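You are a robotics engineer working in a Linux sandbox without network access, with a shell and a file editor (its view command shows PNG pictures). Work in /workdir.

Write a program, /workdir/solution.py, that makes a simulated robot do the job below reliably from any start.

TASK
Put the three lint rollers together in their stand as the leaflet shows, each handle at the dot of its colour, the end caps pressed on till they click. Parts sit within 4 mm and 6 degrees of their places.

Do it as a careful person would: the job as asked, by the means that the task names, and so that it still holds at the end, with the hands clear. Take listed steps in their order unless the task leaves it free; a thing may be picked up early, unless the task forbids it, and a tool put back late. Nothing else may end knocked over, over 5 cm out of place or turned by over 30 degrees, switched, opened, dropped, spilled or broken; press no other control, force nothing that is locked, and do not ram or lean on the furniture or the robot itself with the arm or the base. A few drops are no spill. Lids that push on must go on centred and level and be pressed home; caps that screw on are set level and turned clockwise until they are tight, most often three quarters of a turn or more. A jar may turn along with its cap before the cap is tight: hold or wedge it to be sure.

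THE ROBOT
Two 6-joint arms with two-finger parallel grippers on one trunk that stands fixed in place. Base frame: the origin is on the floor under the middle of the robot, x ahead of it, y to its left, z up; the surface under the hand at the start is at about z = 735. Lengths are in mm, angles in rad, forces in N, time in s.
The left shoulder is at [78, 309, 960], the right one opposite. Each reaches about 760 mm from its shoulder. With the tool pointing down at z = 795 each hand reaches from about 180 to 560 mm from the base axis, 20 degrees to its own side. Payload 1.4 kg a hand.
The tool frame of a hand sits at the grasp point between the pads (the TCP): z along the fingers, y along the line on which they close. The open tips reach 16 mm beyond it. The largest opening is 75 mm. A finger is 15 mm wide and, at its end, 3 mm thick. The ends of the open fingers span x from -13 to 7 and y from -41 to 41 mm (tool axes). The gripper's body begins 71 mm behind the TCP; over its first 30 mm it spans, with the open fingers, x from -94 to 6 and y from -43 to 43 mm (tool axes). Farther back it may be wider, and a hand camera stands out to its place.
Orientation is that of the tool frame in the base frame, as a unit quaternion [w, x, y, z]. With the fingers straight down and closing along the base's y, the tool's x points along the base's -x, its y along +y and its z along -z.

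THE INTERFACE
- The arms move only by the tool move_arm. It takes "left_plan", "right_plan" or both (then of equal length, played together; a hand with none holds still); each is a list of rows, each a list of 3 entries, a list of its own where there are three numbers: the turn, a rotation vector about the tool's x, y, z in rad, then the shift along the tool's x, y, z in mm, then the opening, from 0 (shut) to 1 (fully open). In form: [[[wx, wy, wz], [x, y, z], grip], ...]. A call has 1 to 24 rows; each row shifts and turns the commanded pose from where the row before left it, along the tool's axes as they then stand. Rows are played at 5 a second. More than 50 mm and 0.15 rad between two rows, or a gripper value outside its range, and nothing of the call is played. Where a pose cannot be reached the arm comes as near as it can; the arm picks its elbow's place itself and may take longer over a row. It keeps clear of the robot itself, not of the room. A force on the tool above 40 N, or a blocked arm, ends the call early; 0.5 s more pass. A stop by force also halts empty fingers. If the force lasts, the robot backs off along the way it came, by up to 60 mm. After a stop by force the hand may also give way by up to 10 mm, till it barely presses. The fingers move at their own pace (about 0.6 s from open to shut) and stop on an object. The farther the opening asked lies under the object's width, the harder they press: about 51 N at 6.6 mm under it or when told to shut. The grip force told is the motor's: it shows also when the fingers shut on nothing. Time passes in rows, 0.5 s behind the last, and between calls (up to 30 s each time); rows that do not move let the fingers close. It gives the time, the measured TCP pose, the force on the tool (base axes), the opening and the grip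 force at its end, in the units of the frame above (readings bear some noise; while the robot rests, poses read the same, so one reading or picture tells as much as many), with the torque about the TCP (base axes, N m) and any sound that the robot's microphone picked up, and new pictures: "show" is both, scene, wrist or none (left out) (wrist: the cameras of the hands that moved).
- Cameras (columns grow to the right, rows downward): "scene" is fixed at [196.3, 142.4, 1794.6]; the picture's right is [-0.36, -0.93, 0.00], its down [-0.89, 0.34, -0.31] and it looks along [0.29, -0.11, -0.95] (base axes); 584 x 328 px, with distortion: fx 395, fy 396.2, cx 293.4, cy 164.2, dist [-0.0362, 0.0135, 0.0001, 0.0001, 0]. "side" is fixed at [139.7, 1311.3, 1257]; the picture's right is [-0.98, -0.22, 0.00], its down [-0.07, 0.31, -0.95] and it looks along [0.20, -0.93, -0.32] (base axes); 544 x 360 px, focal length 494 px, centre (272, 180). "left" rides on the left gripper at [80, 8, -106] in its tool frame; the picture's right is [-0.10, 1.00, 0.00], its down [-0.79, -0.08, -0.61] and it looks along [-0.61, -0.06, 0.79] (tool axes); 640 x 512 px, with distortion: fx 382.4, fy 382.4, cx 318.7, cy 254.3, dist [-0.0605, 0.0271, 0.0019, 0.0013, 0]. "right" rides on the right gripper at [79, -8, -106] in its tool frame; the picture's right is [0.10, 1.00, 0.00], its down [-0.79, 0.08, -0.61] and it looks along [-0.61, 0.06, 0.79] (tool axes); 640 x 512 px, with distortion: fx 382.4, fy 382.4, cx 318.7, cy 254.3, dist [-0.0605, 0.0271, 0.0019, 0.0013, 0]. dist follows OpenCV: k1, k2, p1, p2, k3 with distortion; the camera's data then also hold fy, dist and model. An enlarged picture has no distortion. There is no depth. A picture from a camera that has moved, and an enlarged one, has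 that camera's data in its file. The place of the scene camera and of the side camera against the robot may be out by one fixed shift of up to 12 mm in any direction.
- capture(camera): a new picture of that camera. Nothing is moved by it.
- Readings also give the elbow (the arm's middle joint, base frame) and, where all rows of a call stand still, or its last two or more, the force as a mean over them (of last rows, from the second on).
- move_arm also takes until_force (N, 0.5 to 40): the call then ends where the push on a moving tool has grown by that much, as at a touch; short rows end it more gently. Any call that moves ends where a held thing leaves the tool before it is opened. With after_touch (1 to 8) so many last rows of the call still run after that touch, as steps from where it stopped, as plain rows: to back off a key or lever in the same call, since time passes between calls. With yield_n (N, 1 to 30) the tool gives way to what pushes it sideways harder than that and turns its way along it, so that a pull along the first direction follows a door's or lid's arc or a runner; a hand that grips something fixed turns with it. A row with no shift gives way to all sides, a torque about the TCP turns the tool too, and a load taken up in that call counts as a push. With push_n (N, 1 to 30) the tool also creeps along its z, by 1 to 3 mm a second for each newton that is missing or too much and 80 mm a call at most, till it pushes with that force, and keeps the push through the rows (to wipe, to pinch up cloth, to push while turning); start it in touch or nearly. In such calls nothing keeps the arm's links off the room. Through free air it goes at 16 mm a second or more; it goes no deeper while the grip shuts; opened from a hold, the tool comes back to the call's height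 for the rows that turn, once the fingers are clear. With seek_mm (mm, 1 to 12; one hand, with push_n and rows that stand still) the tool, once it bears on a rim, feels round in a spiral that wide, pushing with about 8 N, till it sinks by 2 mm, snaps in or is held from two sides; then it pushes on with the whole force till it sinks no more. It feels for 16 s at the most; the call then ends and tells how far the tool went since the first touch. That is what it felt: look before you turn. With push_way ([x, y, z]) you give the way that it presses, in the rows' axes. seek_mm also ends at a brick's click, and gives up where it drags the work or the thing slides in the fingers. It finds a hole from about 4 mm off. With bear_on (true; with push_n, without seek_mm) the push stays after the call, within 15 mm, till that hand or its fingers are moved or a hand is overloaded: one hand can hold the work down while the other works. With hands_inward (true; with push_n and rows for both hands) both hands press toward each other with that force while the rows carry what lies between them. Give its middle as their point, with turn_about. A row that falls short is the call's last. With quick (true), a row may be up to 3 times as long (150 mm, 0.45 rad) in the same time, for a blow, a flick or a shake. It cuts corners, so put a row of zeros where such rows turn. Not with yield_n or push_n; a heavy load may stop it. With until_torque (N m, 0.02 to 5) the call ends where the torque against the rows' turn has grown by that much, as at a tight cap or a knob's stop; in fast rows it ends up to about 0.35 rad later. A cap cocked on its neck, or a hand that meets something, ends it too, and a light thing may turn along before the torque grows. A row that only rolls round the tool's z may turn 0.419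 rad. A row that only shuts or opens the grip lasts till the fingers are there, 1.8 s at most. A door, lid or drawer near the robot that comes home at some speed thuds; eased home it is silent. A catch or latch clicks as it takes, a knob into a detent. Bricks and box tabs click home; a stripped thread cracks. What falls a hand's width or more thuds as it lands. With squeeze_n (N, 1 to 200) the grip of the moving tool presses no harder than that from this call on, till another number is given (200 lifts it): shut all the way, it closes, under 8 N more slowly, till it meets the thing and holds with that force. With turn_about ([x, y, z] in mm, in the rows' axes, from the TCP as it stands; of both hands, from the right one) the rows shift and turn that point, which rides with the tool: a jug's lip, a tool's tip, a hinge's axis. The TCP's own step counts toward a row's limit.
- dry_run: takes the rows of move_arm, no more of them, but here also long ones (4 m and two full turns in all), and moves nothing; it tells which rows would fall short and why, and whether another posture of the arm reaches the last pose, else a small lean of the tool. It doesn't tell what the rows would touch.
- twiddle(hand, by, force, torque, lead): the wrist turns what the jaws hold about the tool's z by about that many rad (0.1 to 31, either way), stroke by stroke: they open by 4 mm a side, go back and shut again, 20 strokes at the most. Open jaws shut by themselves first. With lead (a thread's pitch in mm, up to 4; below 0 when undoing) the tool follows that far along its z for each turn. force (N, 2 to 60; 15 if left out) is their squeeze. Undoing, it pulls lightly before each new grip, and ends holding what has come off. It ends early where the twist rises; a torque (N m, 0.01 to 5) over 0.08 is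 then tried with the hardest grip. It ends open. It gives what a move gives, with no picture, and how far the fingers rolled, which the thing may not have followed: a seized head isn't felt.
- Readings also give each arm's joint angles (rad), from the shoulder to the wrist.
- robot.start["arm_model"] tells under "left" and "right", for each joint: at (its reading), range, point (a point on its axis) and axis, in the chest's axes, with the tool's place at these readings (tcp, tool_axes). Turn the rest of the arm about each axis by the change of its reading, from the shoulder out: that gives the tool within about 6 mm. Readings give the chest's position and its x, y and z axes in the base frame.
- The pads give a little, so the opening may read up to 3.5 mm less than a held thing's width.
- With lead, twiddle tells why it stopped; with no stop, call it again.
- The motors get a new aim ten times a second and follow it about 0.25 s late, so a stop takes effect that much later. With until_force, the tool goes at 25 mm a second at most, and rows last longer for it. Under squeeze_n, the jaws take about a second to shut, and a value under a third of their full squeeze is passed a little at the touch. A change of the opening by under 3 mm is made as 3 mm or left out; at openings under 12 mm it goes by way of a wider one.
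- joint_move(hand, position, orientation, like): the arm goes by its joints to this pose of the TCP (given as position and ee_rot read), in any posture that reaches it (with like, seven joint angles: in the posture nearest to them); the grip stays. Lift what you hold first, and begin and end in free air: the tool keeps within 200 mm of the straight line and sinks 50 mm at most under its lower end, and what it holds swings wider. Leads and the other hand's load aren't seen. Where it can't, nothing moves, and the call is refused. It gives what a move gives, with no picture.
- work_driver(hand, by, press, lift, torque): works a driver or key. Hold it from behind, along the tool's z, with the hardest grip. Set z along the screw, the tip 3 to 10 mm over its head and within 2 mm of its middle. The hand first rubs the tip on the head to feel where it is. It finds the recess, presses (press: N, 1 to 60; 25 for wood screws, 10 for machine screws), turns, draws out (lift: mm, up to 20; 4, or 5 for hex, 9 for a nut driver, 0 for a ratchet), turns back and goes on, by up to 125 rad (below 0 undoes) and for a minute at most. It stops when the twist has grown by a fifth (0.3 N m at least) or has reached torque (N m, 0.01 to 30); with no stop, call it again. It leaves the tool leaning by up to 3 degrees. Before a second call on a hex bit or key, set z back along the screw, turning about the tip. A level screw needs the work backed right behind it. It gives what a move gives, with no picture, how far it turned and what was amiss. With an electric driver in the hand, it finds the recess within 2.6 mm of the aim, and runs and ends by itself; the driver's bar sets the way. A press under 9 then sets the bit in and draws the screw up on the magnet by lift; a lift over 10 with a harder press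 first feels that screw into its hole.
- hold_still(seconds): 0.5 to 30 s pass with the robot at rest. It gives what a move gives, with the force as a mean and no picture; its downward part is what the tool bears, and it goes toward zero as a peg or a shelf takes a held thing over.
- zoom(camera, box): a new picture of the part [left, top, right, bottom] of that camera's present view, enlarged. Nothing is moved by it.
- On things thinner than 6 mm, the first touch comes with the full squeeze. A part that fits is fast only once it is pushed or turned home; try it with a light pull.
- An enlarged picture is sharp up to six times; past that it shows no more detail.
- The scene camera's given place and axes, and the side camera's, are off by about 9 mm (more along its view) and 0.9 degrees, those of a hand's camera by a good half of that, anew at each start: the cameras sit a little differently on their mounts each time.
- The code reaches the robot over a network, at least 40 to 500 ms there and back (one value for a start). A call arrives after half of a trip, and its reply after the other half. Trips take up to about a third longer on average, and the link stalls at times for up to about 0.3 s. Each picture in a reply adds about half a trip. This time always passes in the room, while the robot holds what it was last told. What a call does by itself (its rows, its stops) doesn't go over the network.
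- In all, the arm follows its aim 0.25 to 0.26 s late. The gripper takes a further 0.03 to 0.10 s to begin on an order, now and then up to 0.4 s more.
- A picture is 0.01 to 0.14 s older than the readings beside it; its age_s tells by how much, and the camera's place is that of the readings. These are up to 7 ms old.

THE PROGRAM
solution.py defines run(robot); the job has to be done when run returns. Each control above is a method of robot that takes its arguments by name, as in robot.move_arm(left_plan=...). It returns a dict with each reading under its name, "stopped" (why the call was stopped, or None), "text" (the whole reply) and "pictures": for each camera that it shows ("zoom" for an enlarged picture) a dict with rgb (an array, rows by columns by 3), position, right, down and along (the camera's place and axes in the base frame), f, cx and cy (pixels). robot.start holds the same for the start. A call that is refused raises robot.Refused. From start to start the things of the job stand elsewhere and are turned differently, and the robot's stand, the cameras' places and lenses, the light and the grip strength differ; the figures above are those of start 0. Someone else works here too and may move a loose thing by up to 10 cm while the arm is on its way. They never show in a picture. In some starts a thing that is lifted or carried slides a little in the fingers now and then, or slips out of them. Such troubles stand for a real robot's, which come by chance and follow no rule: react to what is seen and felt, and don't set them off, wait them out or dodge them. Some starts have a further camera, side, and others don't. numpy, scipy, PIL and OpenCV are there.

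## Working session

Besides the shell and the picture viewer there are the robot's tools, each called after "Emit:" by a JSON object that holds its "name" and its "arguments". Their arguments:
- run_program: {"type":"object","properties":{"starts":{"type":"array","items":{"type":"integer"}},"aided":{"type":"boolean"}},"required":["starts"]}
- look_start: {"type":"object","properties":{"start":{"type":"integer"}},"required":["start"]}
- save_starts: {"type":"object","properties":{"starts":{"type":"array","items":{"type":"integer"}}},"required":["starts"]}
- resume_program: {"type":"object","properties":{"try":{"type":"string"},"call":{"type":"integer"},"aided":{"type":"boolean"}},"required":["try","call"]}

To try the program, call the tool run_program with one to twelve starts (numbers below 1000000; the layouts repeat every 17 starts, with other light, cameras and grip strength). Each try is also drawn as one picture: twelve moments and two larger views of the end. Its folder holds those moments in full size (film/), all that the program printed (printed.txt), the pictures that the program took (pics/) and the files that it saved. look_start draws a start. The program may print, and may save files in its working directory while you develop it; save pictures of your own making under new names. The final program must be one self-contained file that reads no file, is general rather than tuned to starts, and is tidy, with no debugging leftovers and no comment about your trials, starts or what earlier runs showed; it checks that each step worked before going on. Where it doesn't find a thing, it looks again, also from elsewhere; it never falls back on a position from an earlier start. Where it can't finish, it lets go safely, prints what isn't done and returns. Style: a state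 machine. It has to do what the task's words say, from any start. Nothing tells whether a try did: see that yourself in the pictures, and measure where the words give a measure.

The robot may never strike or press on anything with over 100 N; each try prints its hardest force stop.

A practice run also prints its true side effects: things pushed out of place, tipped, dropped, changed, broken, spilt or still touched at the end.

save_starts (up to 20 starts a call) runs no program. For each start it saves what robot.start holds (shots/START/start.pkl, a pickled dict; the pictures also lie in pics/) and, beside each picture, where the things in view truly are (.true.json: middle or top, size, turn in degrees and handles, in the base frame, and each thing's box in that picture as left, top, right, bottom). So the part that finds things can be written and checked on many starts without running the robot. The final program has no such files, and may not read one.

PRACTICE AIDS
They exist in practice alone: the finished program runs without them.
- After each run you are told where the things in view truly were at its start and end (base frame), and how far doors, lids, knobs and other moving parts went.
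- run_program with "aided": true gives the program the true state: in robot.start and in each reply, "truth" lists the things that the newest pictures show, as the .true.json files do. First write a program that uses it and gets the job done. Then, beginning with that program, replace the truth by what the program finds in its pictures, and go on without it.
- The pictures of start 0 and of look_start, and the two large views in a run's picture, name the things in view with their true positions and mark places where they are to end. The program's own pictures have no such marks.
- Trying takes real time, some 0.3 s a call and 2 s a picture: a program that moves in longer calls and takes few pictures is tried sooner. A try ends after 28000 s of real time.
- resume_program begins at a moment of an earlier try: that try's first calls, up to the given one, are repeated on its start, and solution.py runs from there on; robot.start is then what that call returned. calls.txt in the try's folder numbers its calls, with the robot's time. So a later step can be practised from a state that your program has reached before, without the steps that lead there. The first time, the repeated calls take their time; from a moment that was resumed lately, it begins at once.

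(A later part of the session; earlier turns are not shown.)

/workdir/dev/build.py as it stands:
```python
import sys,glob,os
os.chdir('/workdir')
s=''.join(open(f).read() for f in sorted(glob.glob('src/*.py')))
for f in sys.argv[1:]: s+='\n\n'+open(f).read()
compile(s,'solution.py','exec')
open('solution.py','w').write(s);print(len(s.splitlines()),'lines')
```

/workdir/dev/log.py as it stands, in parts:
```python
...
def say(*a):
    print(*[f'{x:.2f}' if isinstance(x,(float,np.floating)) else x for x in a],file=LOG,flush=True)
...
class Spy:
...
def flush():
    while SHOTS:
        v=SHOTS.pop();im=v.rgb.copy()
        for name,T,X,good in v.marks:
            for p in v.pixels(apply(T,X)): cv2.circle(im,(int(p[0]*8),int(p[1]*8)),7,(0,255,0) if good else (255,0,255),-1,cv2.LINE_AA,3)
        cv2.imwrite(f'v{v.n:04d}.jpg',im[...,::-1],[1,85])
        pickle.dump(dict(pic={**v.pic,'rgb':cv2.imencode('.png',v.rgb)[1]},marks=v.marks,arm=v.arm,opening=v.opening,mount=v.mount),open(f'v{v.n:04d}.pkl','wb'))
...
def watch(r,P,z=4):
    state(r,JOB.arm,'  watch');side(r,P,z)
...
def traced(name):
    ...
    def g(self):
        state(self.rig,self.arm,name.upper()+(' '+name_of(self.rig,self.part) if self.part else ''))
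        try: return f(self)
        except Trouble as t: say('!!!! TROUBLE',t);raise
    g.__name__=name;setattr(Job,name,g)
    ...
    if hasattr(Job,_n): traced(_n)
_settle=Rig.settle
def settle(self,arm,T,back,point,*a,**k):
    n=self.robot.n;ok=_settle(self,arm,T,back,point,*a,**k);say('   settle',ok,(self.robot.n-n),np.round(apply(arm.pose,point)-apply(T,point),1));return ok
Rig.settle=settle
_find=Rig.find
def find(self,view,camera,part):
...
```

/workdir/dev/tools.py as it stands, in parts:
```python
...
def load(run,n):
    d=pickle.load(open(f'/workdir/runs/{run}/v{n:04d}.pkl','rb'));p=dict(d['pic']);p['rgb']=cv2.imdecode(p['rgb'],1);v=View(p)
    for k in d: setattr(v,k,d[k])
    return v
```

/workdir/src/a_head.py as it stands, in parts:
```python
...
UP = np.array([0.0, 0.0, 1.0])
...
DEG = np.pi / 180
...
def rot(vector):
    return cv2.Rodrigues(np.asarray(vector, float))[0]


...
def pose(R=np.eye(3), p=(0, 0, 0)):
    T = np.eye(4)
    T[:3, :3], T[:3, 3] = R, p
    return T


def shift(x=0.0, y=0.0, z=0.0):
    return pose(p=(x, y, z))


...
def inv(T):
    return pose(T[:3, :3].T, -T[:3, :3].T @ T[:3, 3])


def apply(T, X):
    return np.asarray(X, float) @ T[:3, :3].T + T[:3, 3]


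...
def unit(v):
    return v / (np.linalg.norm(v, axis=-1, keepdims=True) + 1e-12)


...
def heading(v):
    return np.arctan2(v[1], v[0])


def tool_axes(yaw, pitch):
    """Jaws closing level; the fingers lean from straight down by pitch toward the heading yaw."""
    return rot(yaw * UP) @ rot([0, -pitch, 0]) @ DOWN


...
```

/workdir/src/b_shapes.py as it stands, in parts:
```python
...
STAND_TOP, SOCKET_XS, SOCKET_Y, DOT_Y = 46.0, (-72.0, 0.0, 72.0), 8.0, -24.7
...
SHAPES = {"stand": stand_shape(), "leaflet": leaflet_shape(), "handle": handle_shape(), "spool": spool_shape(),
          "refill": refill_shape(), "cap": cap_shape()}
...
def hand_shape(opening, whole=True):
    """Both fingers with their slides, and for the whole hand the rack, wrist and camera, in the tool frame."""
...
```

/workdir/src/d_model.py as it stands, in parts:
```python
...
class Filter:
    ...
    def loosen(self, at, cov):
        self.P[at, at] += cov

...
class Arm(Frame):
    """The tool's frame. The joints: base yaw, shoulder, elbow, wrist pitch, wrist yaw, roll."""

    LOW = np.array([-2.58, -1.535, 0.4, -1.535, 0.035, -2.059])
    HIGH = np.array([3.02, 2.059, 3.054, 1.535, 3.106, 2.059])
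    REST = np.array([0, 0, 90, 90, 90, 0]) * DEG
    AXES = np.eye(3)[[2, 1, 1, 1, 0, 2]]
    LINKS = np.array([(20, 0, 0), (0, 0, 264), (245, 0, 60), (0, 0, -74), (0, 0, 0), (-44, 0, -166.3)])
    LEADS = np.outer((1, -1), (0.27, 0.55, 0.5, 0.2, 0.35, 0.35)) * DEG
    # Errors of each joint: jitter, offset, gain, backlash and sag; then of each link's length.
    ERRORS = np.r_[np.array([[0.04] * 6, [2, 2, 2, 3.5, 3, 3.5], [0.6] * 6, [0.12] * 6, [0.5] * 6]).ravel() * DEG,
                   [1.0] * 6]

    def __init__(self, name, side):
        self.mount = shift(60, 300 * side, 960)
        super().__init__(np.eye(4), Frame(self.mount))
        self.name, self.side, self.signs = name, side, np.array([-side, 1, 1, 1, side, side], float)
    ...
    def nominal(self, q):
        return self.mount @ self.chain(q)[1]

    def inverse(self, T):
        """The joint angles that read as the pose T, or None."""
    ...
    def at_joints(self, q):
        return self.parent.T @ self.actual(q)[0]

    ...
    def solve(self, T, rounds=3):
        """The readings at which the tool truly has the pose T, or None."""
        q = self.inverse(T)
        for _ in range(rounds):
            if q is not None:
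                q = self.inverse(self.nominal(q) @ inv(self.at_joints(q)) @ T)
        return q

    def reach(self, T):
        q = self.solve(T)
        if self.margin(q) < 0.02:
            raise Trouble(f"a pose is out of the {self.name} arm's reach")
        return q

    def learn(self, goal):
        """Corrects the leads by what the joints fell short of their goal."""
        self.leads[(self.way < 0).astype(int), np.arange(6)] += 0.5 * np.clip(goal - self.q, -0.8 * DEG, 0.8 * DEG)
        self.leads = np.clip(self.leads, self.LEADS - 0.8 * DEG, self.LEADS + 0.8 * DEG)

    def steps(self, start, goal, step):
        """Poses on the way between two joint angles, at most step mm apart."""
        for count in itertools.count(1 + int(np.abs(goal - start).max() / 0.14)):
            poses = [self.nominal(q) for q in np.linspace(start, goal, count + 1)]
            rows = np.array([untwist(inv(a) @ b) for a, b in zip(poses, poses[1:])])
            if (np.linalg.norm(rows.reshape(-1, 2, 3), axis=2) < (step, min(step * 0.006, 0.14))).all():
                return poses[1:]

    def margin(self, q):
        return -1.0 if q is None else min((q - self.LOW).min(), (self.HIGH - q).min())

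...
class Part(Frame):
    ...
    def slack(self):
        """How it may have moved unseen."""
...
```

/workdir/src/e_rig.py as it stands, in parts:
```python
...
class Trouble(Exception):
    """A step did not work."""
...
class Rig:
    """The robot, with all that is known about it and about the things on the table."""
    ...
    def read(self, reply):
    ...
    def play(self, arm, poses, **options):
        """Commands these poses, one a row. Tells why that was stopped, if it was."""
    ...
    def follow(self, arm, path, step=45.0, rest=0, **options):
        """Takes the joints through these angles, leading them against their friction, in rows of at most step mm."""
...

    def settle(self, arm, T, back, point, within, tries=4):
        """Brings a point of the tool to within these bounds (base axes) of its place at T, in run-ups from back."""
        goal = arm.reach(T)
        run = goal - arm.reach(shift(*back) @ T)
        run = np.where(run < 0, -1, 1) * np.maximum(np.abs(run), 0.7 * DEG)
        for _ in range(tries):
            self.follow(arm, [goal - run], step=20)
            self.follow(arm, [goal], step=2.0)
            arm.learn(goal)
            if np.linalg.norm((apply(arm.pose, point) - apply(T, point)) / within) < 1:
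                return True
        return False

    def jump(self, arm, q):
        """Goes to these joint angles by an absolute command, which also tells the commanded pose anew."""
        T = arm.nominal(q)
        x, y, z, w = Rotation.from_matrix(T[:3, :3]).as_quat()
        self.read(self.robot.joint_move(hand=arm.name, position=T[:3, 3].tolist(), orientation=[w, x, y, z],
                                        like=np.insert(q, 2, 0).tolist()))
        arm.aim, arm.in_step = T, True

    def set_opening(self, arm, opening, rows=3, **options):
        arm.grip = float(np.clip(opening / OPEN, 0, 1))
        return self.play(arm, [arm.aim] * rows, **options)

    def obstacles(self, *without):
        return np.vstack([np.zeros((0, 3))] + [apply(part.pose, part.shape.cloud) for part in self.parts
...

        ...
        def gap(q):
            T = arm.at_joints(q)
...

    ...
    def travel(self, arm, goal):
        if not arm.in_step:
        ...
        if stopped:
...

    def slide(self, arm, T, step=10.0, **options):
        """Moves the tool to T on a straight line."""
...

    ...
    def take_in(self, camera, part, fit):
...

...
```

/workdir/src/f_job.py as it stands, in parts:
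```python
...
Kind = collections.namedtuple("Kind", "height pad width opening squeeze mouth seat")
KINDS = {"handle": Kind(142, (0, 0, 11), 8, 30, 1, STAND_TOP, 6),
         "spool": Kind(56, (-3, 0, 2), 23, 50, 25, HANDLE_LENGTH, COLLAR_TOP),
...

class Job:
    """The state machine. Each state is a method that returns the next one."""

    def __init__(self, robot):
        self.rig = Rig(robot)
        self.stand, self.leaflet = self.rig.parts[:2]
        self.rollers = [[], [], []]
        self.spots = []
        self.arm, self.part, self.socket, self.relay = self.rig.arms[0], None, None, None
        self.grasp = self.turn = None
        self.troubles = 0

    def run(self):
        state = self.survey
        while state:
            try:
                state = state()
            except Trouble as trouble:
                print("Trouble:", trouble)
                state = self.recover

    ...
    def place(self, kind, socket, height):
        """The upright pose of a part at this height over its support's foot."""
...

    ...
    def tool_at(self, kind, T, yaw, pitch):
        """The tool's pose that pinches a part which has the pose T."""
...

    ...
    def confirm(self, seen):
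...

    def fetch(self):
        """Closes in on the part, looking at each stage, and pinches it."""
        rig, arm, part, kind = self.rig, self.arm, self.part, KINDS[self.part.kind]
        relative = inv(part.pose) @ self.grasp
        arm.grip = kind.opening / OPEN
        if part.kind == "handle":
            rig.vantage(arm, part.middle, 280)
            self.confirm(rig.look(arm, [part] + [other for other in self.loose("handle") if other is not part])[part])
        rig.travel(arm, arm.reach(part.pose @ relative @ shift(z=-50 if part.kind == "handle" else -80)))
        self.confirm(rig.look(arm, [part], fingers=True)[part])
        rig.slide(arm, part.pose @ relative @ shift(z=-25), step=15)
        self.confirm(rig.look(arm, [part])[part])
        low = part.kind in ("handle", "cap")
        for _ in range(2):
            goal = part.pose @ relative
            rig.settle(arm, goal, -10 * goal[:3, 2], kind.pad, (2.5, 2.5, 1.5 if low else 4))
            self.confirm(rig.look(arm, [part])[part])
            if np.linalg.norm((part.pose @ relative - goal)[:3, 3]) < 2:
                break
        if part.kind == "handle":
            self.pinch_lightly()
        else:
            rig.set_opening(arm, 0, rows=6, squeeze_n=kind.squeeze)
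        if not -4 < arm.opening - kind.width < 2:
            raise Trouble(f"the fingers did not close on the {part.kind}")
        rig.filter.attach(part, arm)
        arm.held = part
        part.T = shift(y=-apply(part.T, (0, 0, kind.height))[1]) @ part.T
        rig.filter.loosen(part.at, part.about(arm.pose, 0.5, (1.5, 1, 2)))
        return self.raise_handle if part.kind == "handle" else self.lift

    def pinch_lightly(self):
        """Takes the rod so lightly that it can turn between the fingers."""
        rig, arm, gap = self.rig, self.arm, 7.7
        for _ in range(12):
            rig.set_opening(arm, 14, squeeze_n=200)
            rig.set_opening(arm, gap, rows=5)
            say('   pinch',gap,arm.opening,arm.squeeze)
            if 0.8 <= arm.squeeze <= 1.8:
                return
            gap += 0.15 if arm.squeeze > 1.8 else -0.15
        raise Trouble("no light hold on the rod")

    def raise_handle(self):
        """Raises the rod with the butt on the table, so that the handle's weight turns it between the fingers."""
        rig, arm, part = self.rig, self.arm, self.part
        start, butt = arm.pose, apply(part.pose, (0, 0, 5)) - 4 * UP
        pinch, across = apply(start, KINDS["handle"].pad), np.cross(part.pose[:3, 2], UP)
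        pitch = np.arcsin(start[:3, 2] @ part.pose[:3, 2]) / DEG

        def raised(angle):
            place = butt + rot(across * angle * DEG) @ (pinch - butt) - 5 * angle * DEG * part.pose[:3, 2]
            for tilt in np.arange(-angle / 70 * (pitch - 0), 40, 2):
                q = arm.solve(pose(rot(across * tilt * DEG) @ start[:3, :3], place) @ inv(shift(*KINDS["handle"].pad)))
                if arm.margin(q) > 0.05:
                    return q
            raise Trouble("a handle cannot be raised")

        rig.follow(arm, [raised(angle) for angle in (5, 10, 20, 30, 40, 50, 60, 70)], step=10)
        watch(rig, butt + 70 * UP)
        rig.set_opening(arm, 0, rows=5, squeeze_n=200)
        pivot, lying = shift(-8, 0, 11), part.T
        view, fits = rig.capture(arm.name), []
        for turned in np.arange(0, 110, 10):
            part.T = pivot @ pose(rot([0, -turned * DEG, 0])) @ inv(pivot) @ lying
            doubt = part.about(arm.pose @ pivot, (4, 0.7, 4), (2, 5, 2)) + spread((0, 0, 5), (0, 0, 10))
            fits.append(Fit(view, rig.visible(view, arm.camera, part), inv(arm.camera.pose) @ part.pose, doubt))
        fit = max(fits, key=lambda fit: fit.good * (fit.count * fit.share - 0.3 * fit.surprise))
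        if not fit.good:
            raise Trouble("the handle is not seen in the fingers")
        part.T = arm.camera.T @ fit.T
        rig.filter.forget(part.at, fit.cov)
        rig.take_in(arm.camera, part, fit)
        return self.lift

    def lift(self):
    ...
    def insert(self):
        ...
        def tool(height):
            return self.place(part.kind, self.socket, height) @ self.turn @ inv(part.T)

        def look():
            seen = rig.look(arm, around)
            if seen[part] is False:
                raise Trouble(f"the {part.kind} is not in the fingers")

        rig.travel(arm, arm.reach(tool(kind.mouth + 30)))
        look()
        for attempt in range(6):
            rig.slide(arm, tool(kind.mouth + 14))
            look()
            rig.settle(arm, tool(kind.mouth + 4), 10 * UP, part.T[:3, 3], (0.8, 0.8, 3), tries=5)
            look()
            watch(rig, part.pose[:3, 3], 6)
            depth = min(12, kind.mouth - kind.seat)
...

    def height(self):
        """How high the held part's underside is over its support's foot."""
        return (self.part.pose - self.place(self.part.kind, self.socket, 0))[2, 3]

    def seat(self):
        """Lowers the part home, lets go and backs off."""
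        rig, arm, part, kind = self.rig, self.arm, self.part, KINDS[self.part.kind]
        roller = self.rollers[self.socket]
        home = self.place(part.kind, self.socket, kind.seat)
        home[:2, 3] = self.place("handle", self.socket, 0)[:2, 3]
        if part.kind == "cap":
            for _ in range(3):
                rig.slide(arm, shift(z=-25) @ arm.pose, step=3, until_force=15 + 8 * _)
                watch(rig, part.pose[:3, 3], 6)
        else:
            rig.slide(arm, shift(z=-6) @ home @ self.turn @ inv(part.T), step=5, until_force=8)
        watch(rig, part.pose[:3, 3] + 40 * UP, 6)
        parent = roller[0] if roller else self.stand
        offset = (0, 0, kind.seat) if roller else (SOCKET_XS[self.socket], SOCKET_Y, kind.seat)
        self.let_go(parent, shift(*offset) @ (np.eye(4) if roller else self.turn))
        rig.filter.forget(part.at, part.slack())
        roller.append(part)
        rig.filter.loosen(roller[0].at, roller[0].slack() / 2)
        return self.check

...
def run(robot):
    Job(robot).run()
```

View /workdir/tmp/m.png

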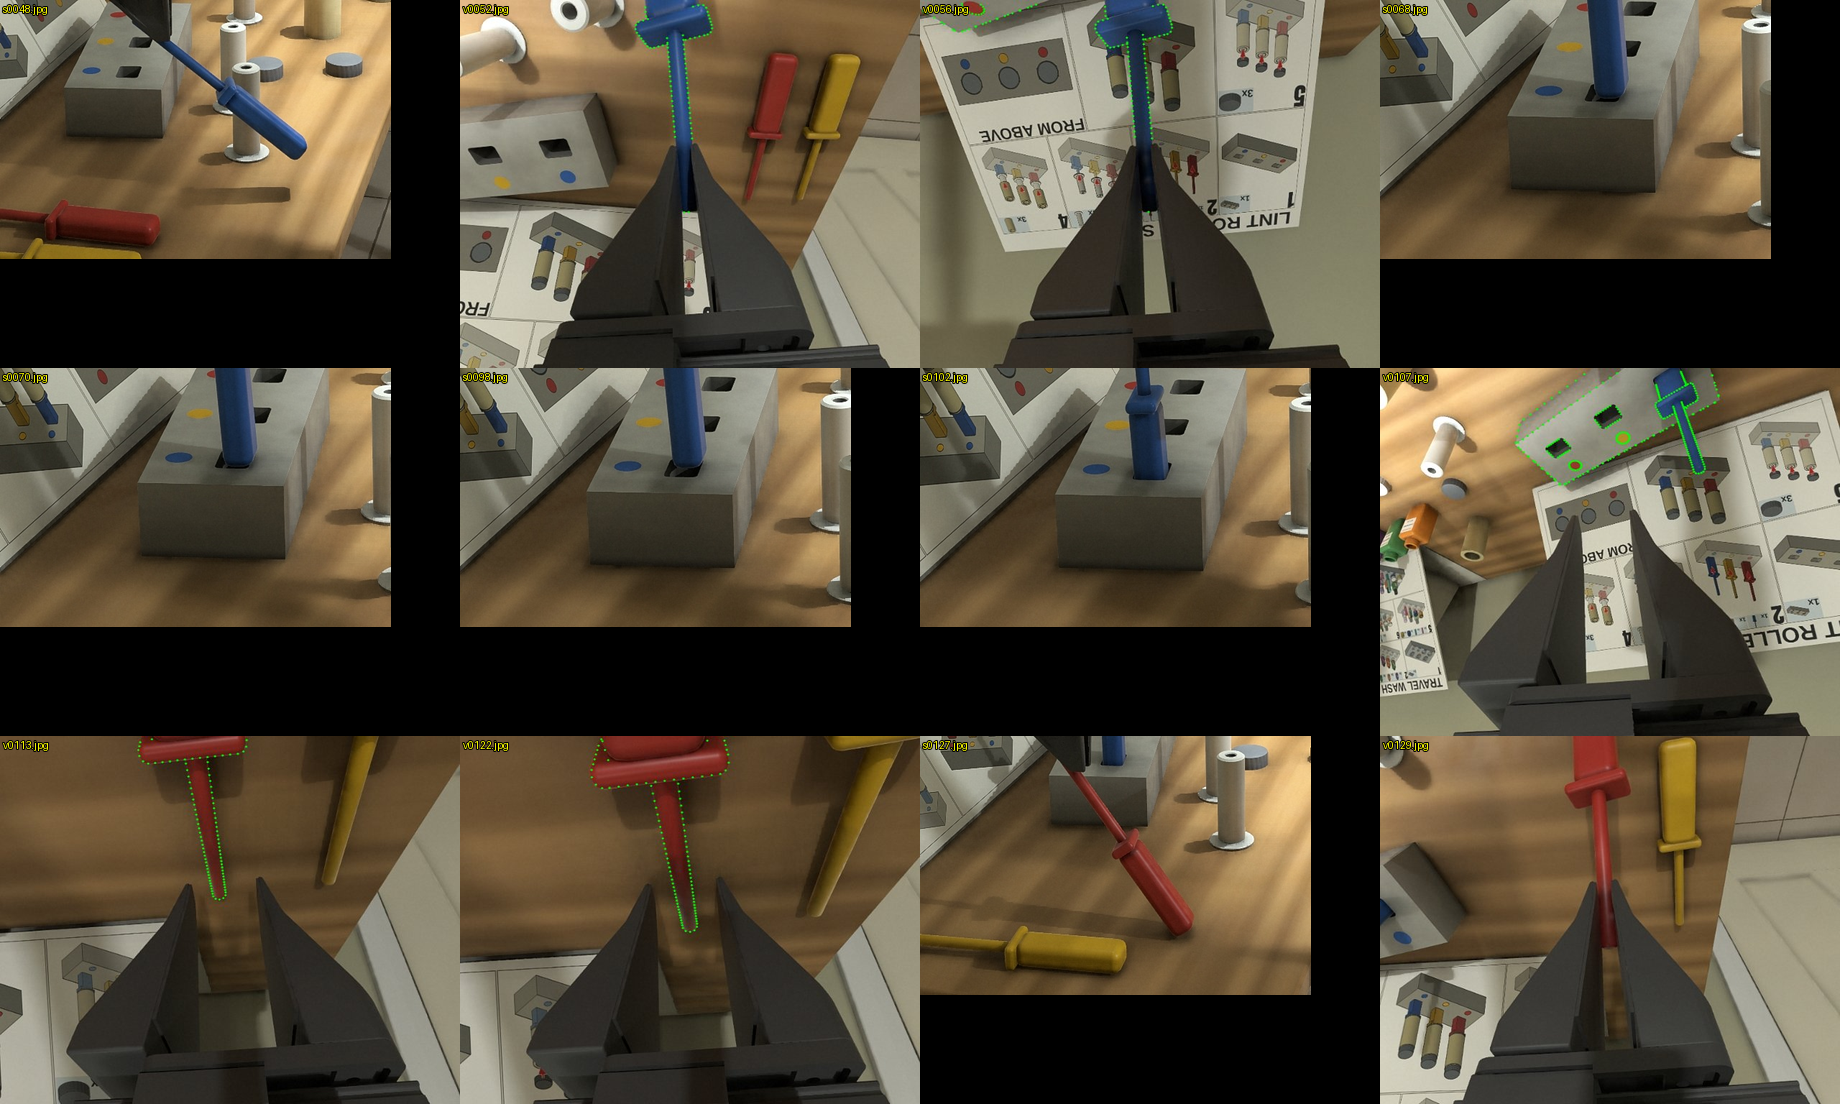

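```bash
cd /workdir; cat > dev/x5.py <<'EOF'
def run(robot):
    r=Rig(Spy(robot));a=r.arms[0];rg=np.random.default_rng(1)
    q0=a.inverse(pose(tool_axes(-.3,30*DEG),(500,180,965)))
    r.follow(a,[q0],rest=2);say('q0',q0/DEG,'err',(a.q-q0)/DEG)
    cmd=a.inverse(a.aim)
    def go(c,n=1,rest=0):
        s=a.inverse(a.aim);r.play(a,[a.nominal(q) for q in np.linspace(s,c,n+1)[1:]]+[a.nominal(c)]*rest)
    # staircase of every joint, the others centred
    for j in range(6):
        c=a.q.copy();go(c);base=a.q.copy();out=[]
        for d in list(np.arange(.1,1.55,.1))+list(np.arange(1.4,-1.05,-.1)):
            c2=c.copy();c2[j]+=d*DEG;go(c2);out.append((a.q[j]-base[j])/DEG)
        say('stair',j,np.round(out,2),'others',(a.q-base)/DEG)
    # run-ups
    for j in (0,2,3,4):
        for run,n in ((1.2,1),(1.2,4),(2,8)):
            c=a.q.copy();go(c);base=a.q.copy();out=[]
            for k in range(6):
                d=rg.uniform(-.4,.4)
                c2=c.copy();c2[j]+=(d-run)*DEG;go(c2,1,1);c2[j]+=run*DEG;go(c2,n);out.append(d-(a.q[j]-base[j])/DEG)
            say('runup',j,run,n,np.round(out,2),'sd',np.std(out),'others',(a.q-base)/DEG)
    for n in (2,6,12):
      for k in range(2):
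        c=a.q.copy();go(c);base=a.q.copy();c[1]+=2.5*DEG;go(c,n);d=(a.q-base)/DEG;c[1]-=3*DEG;go(c,2);say('shoulder',n,d,'back',(a.q-base)/DEG)
EOF
python3 dev/build.py dev/log.py dev/x5.py
```

```text
1467 lines
```

Emit:
{"name": "run_program", "arguments": {"starts": [0], "aided": true}}

```text
start 0: the program ran to its end; ended at 404 s after 421 calls; force stops 0; side effects: none; picture: runs/014_start0/film.png
truly, at the start (base frame, mm): roller stand middle [540.0, 132.0, 758.0], turned 100.0 degrees; red roller handle middle [515.0, 408.0, 744.0], turned -90.0 degrees; roller spool middle [437.0, 156.0, 774.0], turned 160.0 degrees; sticky refill middle [397.0, -49.0, 772.0], turned -113.0 degrees; yellow roller handle middle [511.0, 469.0, 744.0], turned -86.0 degrees; roller spool middle [403.0, 247.0, 774.0], turned 26.0 degrees; sticky refill middle [356.0, -175.0, 772.0], turned -139.0 degrees; blue roller handle middle [489.0, 329.0, 744.0], turned -80.0 degrees; roller spool middle [485.0, -71.0, 774.0], turned 125.0 degrees; sticky refill middle [651.0, -181.0, 772.0], turned 52.0 degrees; roller end cap middle [428.0, 74.0, 741.0], turned -88.0 degrees; roller end cap middle [356.0, 47.0, 741.0], turned 1.0 degrees; roller end cap middle [562.0, -148.0, 741.0], turned 170.0 degrees; pot lid middle [425.0, -250.0, 740.0], turned -90.0 degrees; bottle cap middle [425.0, -320.0, 747.0], turned -90.0 degrees; pot lid middle [500.0, -250.0, 740.0], turned -90.0 degrees
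truly, at the end (base frame, mm): roller stand middle [540.0, 132.0, 758.0], turned 100.0 degrees; red roller handle middle [515.0, 408.0, 744.0], turned -90.0 degrees; roller spool middle [437.0, 156.0, 774.0], turned 160.0 degrees; sticky refill middle [397.0, -49.0, 772.0], turned -113.0 degrees; yellow roller handle middle [511.0, 469.0, 744.0], turned -86.0 degrees; roller spool middle [403.0, 247.0, 774.0], turned 26.0 degrees; sticky refill middle [356.0, -175.0, 772.0], turned -139.0 degrees; blue roller handle middle [489.0, 329.0, 744.0], turned -80.0 degrees; roller spool middle [485.0, -71.0, 774.0], turned 125.0 degrees; sticky refill middle [651.0, -181.0, 772.0], turned 52.0 degrees; roller end cap middle [428.0, 74.0, 741.0], turned -88.0 degrees; roller end cap middle [356.0, 47.0, 741.0], turned 1.0 degrees; roller end cap middle [562.0, -148.0, 741.0], turned 170.0 degrees; pot lid middle [425.0, -250.0, 740.0], turned -90.0 degrees; lint roller leaflet middle [723.0, 168.0, 868.0], turned -92.0 degrees; bottle cap middle [425.0, -320.0, 747.0], turned -90.0 degrees
```

```bash
cd /workdir; cat $(ls -d runs/* | tail -1)/dev.txt | tr -s ' ' | cut -c1-330
```

```text
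q0 [15.04 22.72 82.95 44.35 88.93 -1.86] err [ 0.58 -0.44 0.54 0.18 -0.13 0.37]
stair 0 [-0. 0. 0.08 0.12 0.24 0.42 0.57 0.57 0.58 0.68 0.82 1.05 1.08 1.09 1.09 1.14 1.09 1.05 1.07 0.95 0.95 0.92 0.9 0.9 0.71 0.58 0.57 0.39 0.29 0.1 0.08 -0.14 -0.22 -0.31 -0.41 -0.42
 -0.57 -0.68 -0.81 -0.81] others [-0.81 0.1 -0.2 -0.02 0. 0.11]
stair 1 [-0. -0. -0. -0. 0.1 0.1 0.11 0.1 0.2 0.37 0.31 0.37 0.67 0.67 0.79 0.79 0.79 0.78 0.78 0.78 0.77 0.77 0.82 0.81 0.79 0.8 0.79 0.79 0.79 0.78 0.78 0.67 0.68 0.67 0.67 0.66
 0.62 0.6 -0.02 0. ] others [-0.23 0. -0.1 -0.1 -0.11 -0.06]
stair 2 [ 0. 0. 0.11 0.4 0.41 0.62 0.62 0.62 0.59 0.59 0.62 1.19 1.2 1.81 1.83 1.8 1.7 1.72 1.72 1.69 1.71 1.19 1.18 1.18 0.91 0.81 0.8 0.61 0.38 0.21 0.21 0.09 -0.13 -0.28 -0.52 -0.53
 -1.2 -1.22 -1.23 -1.23] others [ 0.08 0.01 -1.23 0.31 0.01 -0. ]
stair 3 [-0.01 0. 0. 0.47 0.46 0.46 0.46 0.8 0.79 0.79 0.79 1.36 1.26 1.26 1.26 1.25 1.35 1.35 1.35 1.17 1.17 1.17 1.17 1.17 1.18 0.79 0.79 0.79 0.83 0.83 0.55 0.55 0.55 0.27 0.27 0.04
 0.04 0.04 -0.03 -0.03] others [-0.06 0.08 -0.51 -0.03 -0.02 0. ]
stair 4 [-0. -0.11 -0.03 -0. 0.18 0.11 0.38 0.38 0.39 0.38 0.38 0.55 0.51 0.55 0.69 0.68 0.68 0.68 0.69 0.58 0.69 0.69 0.69 0.67 0.68 0.4 0.39 0.51 0.39 0.29 0.29 0.29 0.29 0.1 0.11 0.11
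 0.1 -0.64 -0.64 -0.63] others [ 0. -0.02 -0.14 -0.02 -0.63 0.06]
stair 5 [-0.01 -0.01 0.34 0.34 0.34 0.34 0.34 0.63 0.63 0.63 0.92 0.92 0.92 0.92 1.31 1.31 1.32 1.32 1.31 1.2 1.14 1.14 1.15 1.14 1.14 1.14 0.8 0.91 0.91 0.91 0.23 0.23 0.23 0.23 0.23 0.11
 0.11 -0.46 -0.46 -0.46] others [-0.04 0.01 -0.18 -0.01 0.01 -0.46]
runup 0 1.20 1 [0.29 0.01 0.34 0.15 0.32 0.42] sd 0.14 others [-0.49 0. -0.13 -0.02 -0.01 0.06]
runup 0 1.20 4 [ 0.29 -0.06 0.07 0.25 0.29 0.11] sd 0.13 others [-0.08 0.02 -0.22 0. 0.12 0.11]
runup 0 2 8 [0.14 0.38 0.43 0.32 0.25 0.41] sd 0.10 others [-0.48 0.01 -0.18 -0.01 -0.01 0. ]
runup 2 1.20 1 [0.07 0.13 0.4 0.12 0.28 0.7 ] sd 0.22 others [ 0.17 -0.02 -0.32 -0.07 0.11 -0. ]
runup 2 1.20 4 [-0.04 0.45 0.73 0.61 0.61 0.67] sd 0.26 others [-0.01 0. -0.29 0.28 0. -0. ]
runup 2 2 8 [1.12 0.86 1.02 0.9 1. 0.94] sd 0.08 others [-0.27 -0.01 -0.6 0.49 -0.31 0.01]
runup 3 1.20 1 [0.65 0.44 0.28 0.07 0.34 0.01] sd 0.22 others [-0.13 -0.01 -0.48 0.27 0. -0. ]
runup 3 1.20 4 [-0.03 0.24 0.58 0.33 0.44 0.28] sd 0.19 others [-0.31 0.07 -0.22 -0.08 -0.22 -0.12]
runup 3 2 8 [ 0.47 0.26 0.48 0.44 -0.52 -0.22] sd 0.38 others [-0.25 0.22 -1.32 0.46 -0.37 -0.18]
runup 4 1.20 1 [1.17 1.14 1.18 1.18 1.21 0.76] sd 0.16 others [-0.34 0.03 -0.02 -0.04 -0.78 -0.29]
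runup 4 1.20 4 [0.95 0.74 1.16 0.97 1.06 1.02] sd 0.13 others [-0.2 0.04 -0.27 0.11 -1.19 -0.12]
runup 4 2 8 [0.75 1.33 1.06 1.18 1.06 0.97] sd 0.18 others [-0.09 0.72 -1.08 0.54 -0.99 -0.34]
shoulder 2 [ 0.05 2.2 -0.28 0.11 0.02 -0.01] back [-0.01 1.66 -0.42 0.38 0. -0. ]
shoulder 2 [ 0.04 2.9 -0.98 0.76 -0.02 -0.11] back [-0. 1.9 -1.4 1.2 -0. -0.23]
shoulder 6 [-0.1 2.55 -0.82 0.46 -0.01 -0.06] back [-0.21 1.79 -0.66 0.39 -0.12 -0.05]
shoulder 6 [-0.07 2.56 -0.26 0.31 -0.02 -0.11] back [-0.1 1.47 0.14 0.09 -0.01 -0.11]
shoulder 12 [ 0.1 3.27 -1.98 1.2 0.01 0.05] back [ 0.13 2.93 -2.24 1.28 -0. 0.06]
shoulder 12 [-0.11 1.69 0.78 -0.18 -0.12 0. ] back [-0.21 0.75 1.13 -0.43 -0.1 -0. ]
```

```bash
cd /workdir; cat > dev/x5.py <<'EOF'
def run(robot):
    r=Rig(Spy(robot));a=r.arms[0];rg=np.random.default_rng(1)
    q0=a.inverse(pose(tool_axes(-.3,30*DEG),(500,180,965)))
    r.jump(a,q0);say('jump',(a.q-q0)/DEG)
    def go(c,n=1,rest=0):
        s=a.inverse(a.aim);r.play(a,[a.nominal(q) for q in np.linspace(s,c,n+1)[1:]]+[a.nominal(c)]*rest)
    e=np.eye(6)[1]*DEG
    for n in (1,2,6,12,12,24,2):
        go(q0+3*e,n);x=(a.q-q0)/DEG;go(q0+3*e,3);y=(a.q-q0)/DEG;go(q0,n);z=(a.q-q0)/DEG;go(q0,3);say(n,x,y[1:4],'back',z,((a.q-q0)/DEG)[1:4])
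    for k in range(3):
        r.jump(a,q0+3*e);x=(a.q-q0)/DEG;r.jump(a,q0);say('jump',x,(a.q-q0)/DEG)
    for k in range(3):
        go(q0,24);say('still',(a.q-q0)/DEG)
    for k in range(4):
        r.play(a,[a.nominal(q0+3*e*np.sin(i*np.pi/12)) for i in range(1,25)]);say('sine',(a.q-q0)/DEG)
    for k in range(4):
        r.play(a,[a.nominal(q0+3*DEG*(1-i/24)*np.sin(i*np.pi/4)) for i in range(1,25)]);say('dither',(a.q-q0)/DEG)
EOF
python3 dev/build.py dev/log.py dev/x5.py
```

```text
1460 lines
```

Emit:
{"name": "run_program", "arguments": {"starts": [0], "aided": true}}

```text
start 0: the program ran to its end; ended at 114 s after 46 calls; force stops 0; side effects: none; picture: runs/015_start0/film.png
truly, at the start (base frame, mm): roller stand middle [540.0, 132.0, 758.0], turned 100.0 degrees; red roller handle middle [515.0, 408.0, 744.0], turned -90.0 degrees; roller spool middle [437.0, 156.0, 774.0], turned 160.0 degrees; sticky refill middle [397.0, -49.0, 772.0], turned -113.0 degrees; yellow roller handle middle [511.0, 469.0, 744.0], turned -86.0 degrees; roller spool middle [403.0, 247.0, 774.0], turned 26.0 degrees; sticky refill middle [356.0, -175.0, 772.0], turned -139.0 degrees; blue roller handle middle [489.0, 329.0, 744.0], turned -80.0 degrees; roller spool middle [485.0, -71.0, 774.0], turned 125.0 degrees; sticky refill middle [651.0, -181.0, 772.0], turned 52.0 degrees; roller end cap middle [428.0, 74.0, 741.0], turned -88.0 degrees; roller end cap middle [356.0, 47.0, 741.0], turned 1.0 degrees; roller end cap middle [562.0, -148.0, 741.0], turned 170.0 degrees; pot lid middle [425.0, -250.0, 740.0], turned -90.0 degrees; bottle cap middle [425.0, -320.0, 747.0], turned -90.0 degrees; pot lid middle [500.0, -250.0, 740.0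], turned -90.0 degrees
truly, at the end (base frame, mm): roller stand middle [540.0, 132.0, 758.0], turned 100.0 degrees; red roller handle middle [515.0, 408.0, 744.0], turned -90.0 degrees; roller spool middle [437.0, 156.0, 774.0], turned 160.0 degrees; sticky refill middle [397.0, -49.0, 772.0], turned -113.0 degrees; yellow roller handle middle [511.0, 469.0, 744.0], turned -86.0 degrees; roller spool middle [403.0, 247.0, 774.0], turned 26.0 degrees; sticky refill middle [356.0, -175.0, 772.0], turned -139.0 degrees; blue roller handle middle [489.0, 329.0, 744.0], turned -80.0 degrees; roller spool middle [485.0, -71.0, 774.0], turned 125.0 degrees; sticky refill middle [651.0, -181.0, 772.0], turned 52.0 degrees; roller end cap middle [428.0, 74.0, 741.0], turned -88.0 degrees; roller end cap middle [356.0, 47.0, 741.0], turned 1.0 degrees; roller end cap middle [562.0, -148.0, 741.0], turned 170.0 degrees; pot lid middle [425.0, -250.0, 740.0], turned -90.0 degrees; bottle cap middle [425.0, -320.0, 747.0], turned -90.0 degrees; lint roller leaflet middle [723.0, 168.0, 868.0], turned -92.0 degrees
```

```bash
cd /workdir; cat $(ls -d runs/* | tail -1)/dev.txt | tr -s ' ' | cut -c1-330
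```

```text
jump [ 0.25 -0.75 0.62 0.33 0.4 -0.32]
1 [ 0.26 2.33 0.46 0.35 0.17 -0.32] [2.34 0.49 0.25] back [ 0.13 1.02 0.68 -0.16 0.17 -0.32] [ 1.03 0.68 -0.16]
2 [ 0.11 1.49 0.56 -0.34 0.16 -0.26] [ 1.5 0.57 -0.33] back [ 0.08 0.7 0.68 -0.17 0.06 -0.03] [ 0.61 0.67 -0.16]
6 [ 0.13 2.27 0.34 0.14 0.17 -0.03] [2.29 0.26 0.17] back [0.17 1.08 0.16 0.07 0.16 0.09] [1.08 0.16 0.07]
12 [ 0.1 2.28 -0.03 0.22 0.16 -0.03] [ 2.28 -0.03 0.22] back [ 0.16 0.88 0.12 -0.07 0.16 0.08] [ 0.89 0.13 -0.07]
12 [ 0.08 2.2 0.07 -0.18 0.17 -0.03] [ 2.2 0.07 -0.18] back [ 0.06 1.35 0.04 0.05 0.06 -0.03] [ 1.37 -0.04 0.07]
24 [ 0.17 1.78 0.53 -0.22 0.16 -0.03] [ 1.78 0.53 -0.22] back [ 0.06 1.06 0.09 -0.16 0.06 -0.03] [ 1.06 0.09 -0.16]
2 [ 0.15 2.41 -0.14 0.04 0.16 -0.03] [ 2.37 -0.05 -0.07] back [ 0.05 1.28 0.08 -0.17 0.01 0.08] [ 1.24 0.04 -0.18]
jump [ 0.09 1.87 -0.03 -0.06 0.05 0.08] [ 0.05 1.45 0.08 -0.16 0.01 0.08]
jump [ 0.11 1.97 -0.03 -0.05 0.07 0.08] [0.26 1.21 0.15 0.05 0.17 0.08]
jump [ 0.07 1.89 -0.02 0.06 0.06 0.08] [ 0.03 1.28 0.11 -0.03 0.01 0.08]
still [ 0.03 1.26 0.08 -0.04 0.02 0.08]
still [ 0.04 1.17 0.07 -0.06 0.01 0.08]
still [ 0.03 1.14 0.06 -0.06 0.01 0.08]
sine [ 0.08 -0.92 -0.03 0.05 -0. 0.08]
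sine [ 0.1 -0.56 -0.04 -0.06 0.05 0.08]
sine [ 0.05 -0.53 -0.43 0.23 0.07 0.08]
sine [ 0.05 -0.17 -0.65 0.37 0.06 0.08]
dither [ 0.08 0.59 -0.58 0.32 0.05 0.14]
dither [ 0.05 0.61 -0.66 0.75 -0.11 0.08]
dither [ 0.04 0.57 -0.68 0.46 0.01 0.14]
dither [-0.12 0.25 -0.68 0.56 -0.02 0.08]
```

```bash
cd /workdir; python3 - <<'EOF'
p='src/d_model.py';s=open(p).read()
s=s.replace("(0.27, 0.55, 0.5, 0.2, 0.35, 0.35)","(0.27, 0.9, 0.55, 0.3, 0.35, 0.35)")
a=s.index('    def learn(self, goal):');b=s.index('    def steps(')
s=s[:a]+'''    def learn(self, goal, moved):
        """Corrects the leads by what the joints that moved fell short of their goal."""
        short = np.clip(goal - self.q, -0.8 * DEG, 0.8 * DEG) * moved
        self.leads[(self.way < 0).astype(int), np.arange(6)] += 0.35 * short
        self.leads = np.clip(self.leads, self.LEADS - 0.9 * DEG, self.LEADS + 0.9 * DEG)

    def levers(self, point):
        """How a point of the tool moves with each joint."""
        here = apply(self.pose, point)
        return np.array([apply(self.at_joints(self.q + d), point) - here for d in 1e-4 * np.eye(6)]).T * 1e4

'''+s[b:]
open(p,'w').write(s)
p='src/e_rig.py';s=open(p).read()
a=s.index('    def settle(');b=s.index('    def jump(')
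s=s[:a]+'''    def nudge(self, arm, move, run_up=0.0, step=4.0):
        """Turns some joints by these angles while the others rest in the middle of their friction."""
        goal, moved = arm.q + move, move != 0
        arm.way = np.where(moved, np.sign(move if np.isscalar(run_up) else run_up), arm.way)
        end = goal + np.where(moved, arm.lead, arm.leads.mean(0))
        start = end - move if np.isscalar(run_up) else goal - run_up + arm.leads.mean(0)
        poses = arm.steps(arm.inverse(arm.aim), start, 45)
        stopped = self.play(arm, poses + poses[-1:] + arm.steps(start, end, step))
        return goal, moved, stopped

    def settle(self, arm, point, target, within, along_shoulder=False, tries=10):
        """Brings a point of the tool to within these bounds of the target, with the lightest joints that can.

        With along_shoulder it is enough that turning the shoulder would bring it there.
        """
        for _ in range(tries):
            J, error = arm.levers(point), target - apply(arm.pose, point)
            rises = J[2] > 0
            if along_shoulder:
                flat = np.eye(3) - np.outer(J[:, 1] / J[2, 1], UP)
                J, error = flat @ J, flat @ error
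            J, error = J / np.c_[list(within)], error / within
            if np.linalg.norm(error) < 1:
                return True
            for joints in ([4], [3], [3, 4], [2, 3], [2, 3, 4], [0, 2, 3], [0, 1, 2, 3]):
                move = np.zeros(6)
                move[joints] = np.linalg.solve(J[:, joints].T @ J[:, joints] + 100 * np.eye(len(joints)), J[:, joints].T @ error)
                if np.linalg.norm(error - J @ move) < 0.65 and np.abs(move).max() < 1.0 * DEG:
                    break
            goal, moved, _ = self.nudge(arm, move, np.where(rises, -1, 1) * (move != 0) * 0.9 * DEG)
            arm.learn(goal, moved)
        return False

'''+s[b:]
open(p,'w').write(s)

p='src/f_job.py';s=open(p).read()
s=s.replace('Kind(142, (0, 0, 11), 8, 30, 1, STAND_TOP, 6)','Kind(142, (0, 0, 11), 8, 30, 1, STAND_TOP, 8)')
a=s.index('        for _ in range(2):\n            goal = part.pose @ relative');b=s.index('        if part.kind == "handle":\n            self.pinch_lightly()')
s=s[:a]+'''        rig.slide(arm, shift(z=3 * low) @ part.pose @ relative, step=5)
        for _ in range(3):
            target = apply(part.pose @ relative, kind.pad)
            rig.settle(arm, kind.pad, target, (2.5, 2.5, 1.2 if low else 4))
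            self.confirm(rig.look(arm, [part])[part])
            if np.linalg.norm(apply(part.pose @ relative, kind.pad) - target) < 1.5:
                break
'''+s[b:]
s=s.replace('if 0.8 <= arm.squeeze <= 1.8:','if 0.7 <= arm.squeeze <= 1.6:').replace('if arm.squeeze > 1.8','if arm.squeeze > 1.6')
a=s.index('    def raise_handle(self):');b=s.index('        watch(rig, butt + 70 * UP)\n        rig.set_opening(arm, 0, rows=5')
s=s[:a]+'''    def plan_raise(self):
        """Joint angles that raise the rod with the butt on the table, till the handle hangs as its socket needs it."""
        rig, arm, part = self.rig, self.arm, self.part
        butt, pivot = apply(part.pose, (0, 0, 5)) - 4 * UP, apply(arm.pose, PIVOT)
        rod, cloud = part.pose[:3, 2], np.vstack([rig.obstacles(), rig.clutter])
        across, pitch = np.cross(rod, UP), np.arcsin(arm.pose[:3, 2] @ rod) / DEG
        yaw = heading(np.cross(self.stand.pose[:3, 0], UP) * np.sign(self.stand.pose[1, 0]))
        top = self.place("handle", self.socket, STAND_TOP + 35)
        lean = next((lean for lean in range(25, 55, 5) if arm.margin(arm.solve(self.tool_at("handle", top, yaw, lean))) > 0.15), 55)

        def waypoint(angle, tilt, drag):
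            raising = shift(*(butt - (5 * angle * DEG + drag) * rod)) @ pose(rot(across * angle * DEG)) @ shift(*-butt)
            T = pose(rot(across * tilt * DEG) @ arm.pose[:3, :3], apply(raising, pivot)) @ inv(shift(*PIVOT))
            q, handle = arm.solve(T, 2), part.shape.gap(apply(inv(raising @ part.pose), cloud))
            return q if arm.margin(q) > 0.04 and min(handle, hand_shape(8).gap(apply(inv(T), cloud))) > 6 else None

        for last, drag in sorted(itertools.product(range(-10, 35, 5), range(0, 150, 30)), key=lambda way: 8 * way[0] + way[1]):
            path = [waypoint(k * min(last + 90 - lean, 80), k * k * (last - pitch), k * drag) for k in np.linspace(1, 0.1, 7)]
            if all(q is not None for q in path):
                say('   raise',lean,last,drag)
                return path[::-1]
        raise Trouble("a handle cannot be raised where it lies")

    def raise_handle(self):
        """Lets the handle's weight turn it between the fingers, then holds it fast and sees how it sits."""
        rig, arm, part = self.rig, self.arm, self.part
        butt = part.pose[:3, 3]
        rig.follow(arm, self.plan_raise(), step=12)
'''+s[b:]
s=s.replace('pivot, lying = shift(-8, 0, 11), part.T','pivot, lying = shift(*PIVOT), part.T')
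s=s.replace('''

class Job:''','''PIVOT = (-6, 0, 11)    # the point of the tool about which a lightly pinched rod turns


class Job:''')
s=s.replace('''        rig.take_in(arm.camera, part, fit)
        return self.lift
''','''        rig.take_in(arm.camera, part, fit)
        return self.insert
''')
a=s.index('        rig.travel(arm, arm.reach(tool(kind.mouth + 30)))');b=s.index('    def height(self):')
s=s[:a]+'''        if part.kind == "handle":
            back = unit(tool(0)[:3, 0] * (1, 1, 0)) * max(0, 3.2 * np.arccos(-tool(0)[2, 2]) / DEG - 45)
            rig.travel(arm, arm.reach(shift(*back) @ tool(kind.mouth + 55)))
            look()
        rig.travel(arm, arm.reach(tool(kind.mouth + 28)))
        look()
        for attempt in range(10):
            rig.slide(arm, tool(kind.mouth + 16))
            look()
            foot, drift = part.T[:3, 3], arm.levers(part.T[:3, 3])[:, 1]
            rig.slide(arm, shift(*(9 * drift / drift[2])) @ tool(kind.mouth - 1), step=4)
            look()
            rig.settle(arm, foot, self.place(part.kind, self.socket, kind.mouth - 1)[:3, 3], (0.6, 0.6, 1), True)
            watch(rig, part.pose[:3, 3], 6)
            rig.nudge(arm, np.eye(6)[1] * (kind.mouth - 11 - self.height()) / drift[2])
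            watch(rig, part.pose[:3, 3], 6)
            if self.height() < kind.mouth - 5 or part.kind == "cap":
                return self.seat
            if self.rollers[self.socket]:
                rig.filter.loosen(around[1].at, around[1].slack() / 4)
        raise Trouble(f"the {part.kind} does not go on")

'''+s[b:]
s=s.replace('rig.slide(arm, shift(z=-6) @ home @ self.turn @ inv(part.T), step=5, until_force=8)','rig.slide(arm, shift(z=-5) @ home @ self.turn @ inv(part.T), step=6)')
open(p,'w').write(s)

p='dev/log.py';s=open(p).read()
a=s.index('_settle=Rig.settle');b=s.index('_find=Rig.find')
s=s[:a]+'''_settle=Rig.settle
def settle(self,arm,point,target,*a,**k):
    n=self.robot.n;e=apply(arm.pose,point)-target;ok=_settle(self,arm,point,target,*a,**k);say('   settle',ok,(self.robot.n-n),np.round(e,1),'->',np.round(apply(arm.pose,point)-target,1));return ok
Rig.settle=settle
'''+s[b:]
s=s.replace('''        try: return f(self)
''','''        if name in SNAP: snap(self,name)
        try: return f(self)
''')
a=s.index('LEVER=')
s=s[:a]+'''SNAP=('choose','insert','seat','recover','press','check')
class Pk(pickle.Pickler):
    def persistent_id(s,o):
        if isinstance(o,Spy): return 'spy'
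        if isinstance(o,Shape): return 'S'+[k for k in SHAPES if SHAPES[k] is o][0]
        if isinstance(o,type) and globals().get(o.__name__) is o: return 'C'+o.__name__
class Un(pickle.Unpickler):
    def persistent_load(s,i): return s.spy if i=='spy' else SHAPES[i[1:]] if i[0]=='S' else globals()[i[1:]]
    def find_class(s,m,n): return globals()[n] if n in('Job','Rig','Filter','Frame','Arm','Part','View') else super().find_class(m,n)
def snap(job,name):
    try:
        with open(f'job{job.rig.robot.n:04d}_{name}.pkl','wb') as f: Pk(f).dump(job)
    except Exception as e: say('snap failed',repr(e)[:200])
def restore(robot):
    """resume: /workdir/tmp/resume names a job pickle"""
    path=open('/workdir/tmp/resume').read().strip();spy=Spy(robot);base=os.path.basename(path)
    spy.n=int(base[3:7]);spy.t=robot.start.get('time',0);spy.start=pickle.load(open(os.path.dirname(path)+'/first.pkl','rb'));spy.last=spy.start
    pickle.dump(spy.start,open('first.pkl','wb'))
    u=Un(open(path,'rb'));u.spy=spy;return u.load(),base[8:-4]
def run(robot):
    global JOB
    t0=time.time()
    try:
        if robot.start.get('time',1)>0:
            JOB,first=restore(robot)
            if 'experiment' in globals(): experiment(JOB)
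            else: JOB.run(getattr(JOB,first))
        else:
            pickle.dump(robot.start,open('first.pkl','wb'));JOB=Job(Spy(robot));JOB.run(JOB.survey)
    except Exception: say(traceback.format_exc())
    flush();say('END real',time.time()-t0)
'''
open(p,'w').write(s)
p='src/f_job.py';s=open(p).read()
s=s.replace('''    def run(self):
        state = self.survey
''','''    def run(self, state):
''').replace('    Job(robot).run()','    job = Job(robot)\n    job.run(job.survey)')
open(p,'w').write(s)
EOF
python3 dev/build.py dev/log.py
```

```text
1511 lines
```

Emit:
{"name": "run_program", "arguments": {"starts": [0], "aided": true}}

```text
start 0: the program ran to its end; ended at 152 s after 120 calls; force stops 0; side effects: roller handle1 is still touched; picture: runs/016_start0/film.png
truly, at the start (base frame, mm): roller stand middle [540.0, 132.0, 758.0], turned 100.0 degrees; red roller handle middle [515.0, 408.0, 744.0], turned -90.0 degrees; roller spool middle [437.0, 156.0, 774.0], turned 160.0 degrees; sticky refill middle [397.0, -49.0, 772.0], turned -113.0 degrees; yellow roller handle middle [511.0, 469.0, 744.0], turned -86.0 degrees; roller spool middle [403.0, 247.0, 774.0], turned 26.0 degrees; sticky refill middle [356.0, -175.0, 772.0], turned -139.0 degrees; blue roller handle middle [489.0, 329.0, 744.0], turned -80.0 degrees; roller spool middle [485.0, -71.0, 774.0], turned 125.0 degrees; sticky refill middle [651.0, -181.0, 772.0], turned 52.0 degrees; roller end cap middle [428.0, 74.0, 741.0], turned -88.0 degrees; roller end cap middle [356.0, 47.0, 741.0], turned 1.0 degrees; roller end cap middle [562.0, -148.0, 741.0], turned 170.0 degrees; pot lid middle [425.0, -250.0, 740.0], turned -90.0 degrees; bottle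 cap middle [425.0, -320.0, 747.0], turned -90.0 degrees; pot lid middle [500.0, -250.0, 740.0], turned -90.0 degrees
truly, at the end (base frame, mm): roller stand middle [540.0, 132.0, 758.0], turned 100.0 degrees; red roller handle middle [544.0, 60.0, 828.0], turned -80.0 degrees; roller spool middle [437.0, 156.0, 774.0], turned 160.0 degrees; sticky refill middle [397.0, -49.0, 772.0], turned -113.0 degrees; yellow roller handle middle [511.0, 469.0, 744.0], turned -86.0 degrees; roller spool middle [403.0, 247.0, 774.0], turned 26.0 degrees; sticky refill middle [356.0, -175.0, 772.0], turned -139.0 degrees; blue roller handle middle [520.0, 202.0, 828.0], turned -80.0 degrees; roller spool middle [485.0, -71.0, 774.0], turned 125.0 degrees; sticky refill middle [651.0, -181.0, 772.0], turned 52.0 degrees; roller end cap middle [428.0, 74.0, 741.0], turned -88.0 degrees; roller end cap middle [356.0, 47.0, 741.0], turned 1.0 degrees; roller end cap middle [562.0, -148.0, 741.0], turned 170.0 degrees; toothbrush handle middle [410.0, -610.0, 770.0], turned -90.0 degrees; lint roller leaflet middle [723.0, 168.0, 868.0], turned -92.0 degrees; lip balm middle [405.0, -680.0, 766.0], turned -90.0 degrees
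Trouble: a handle cannot be raised where it lies
```

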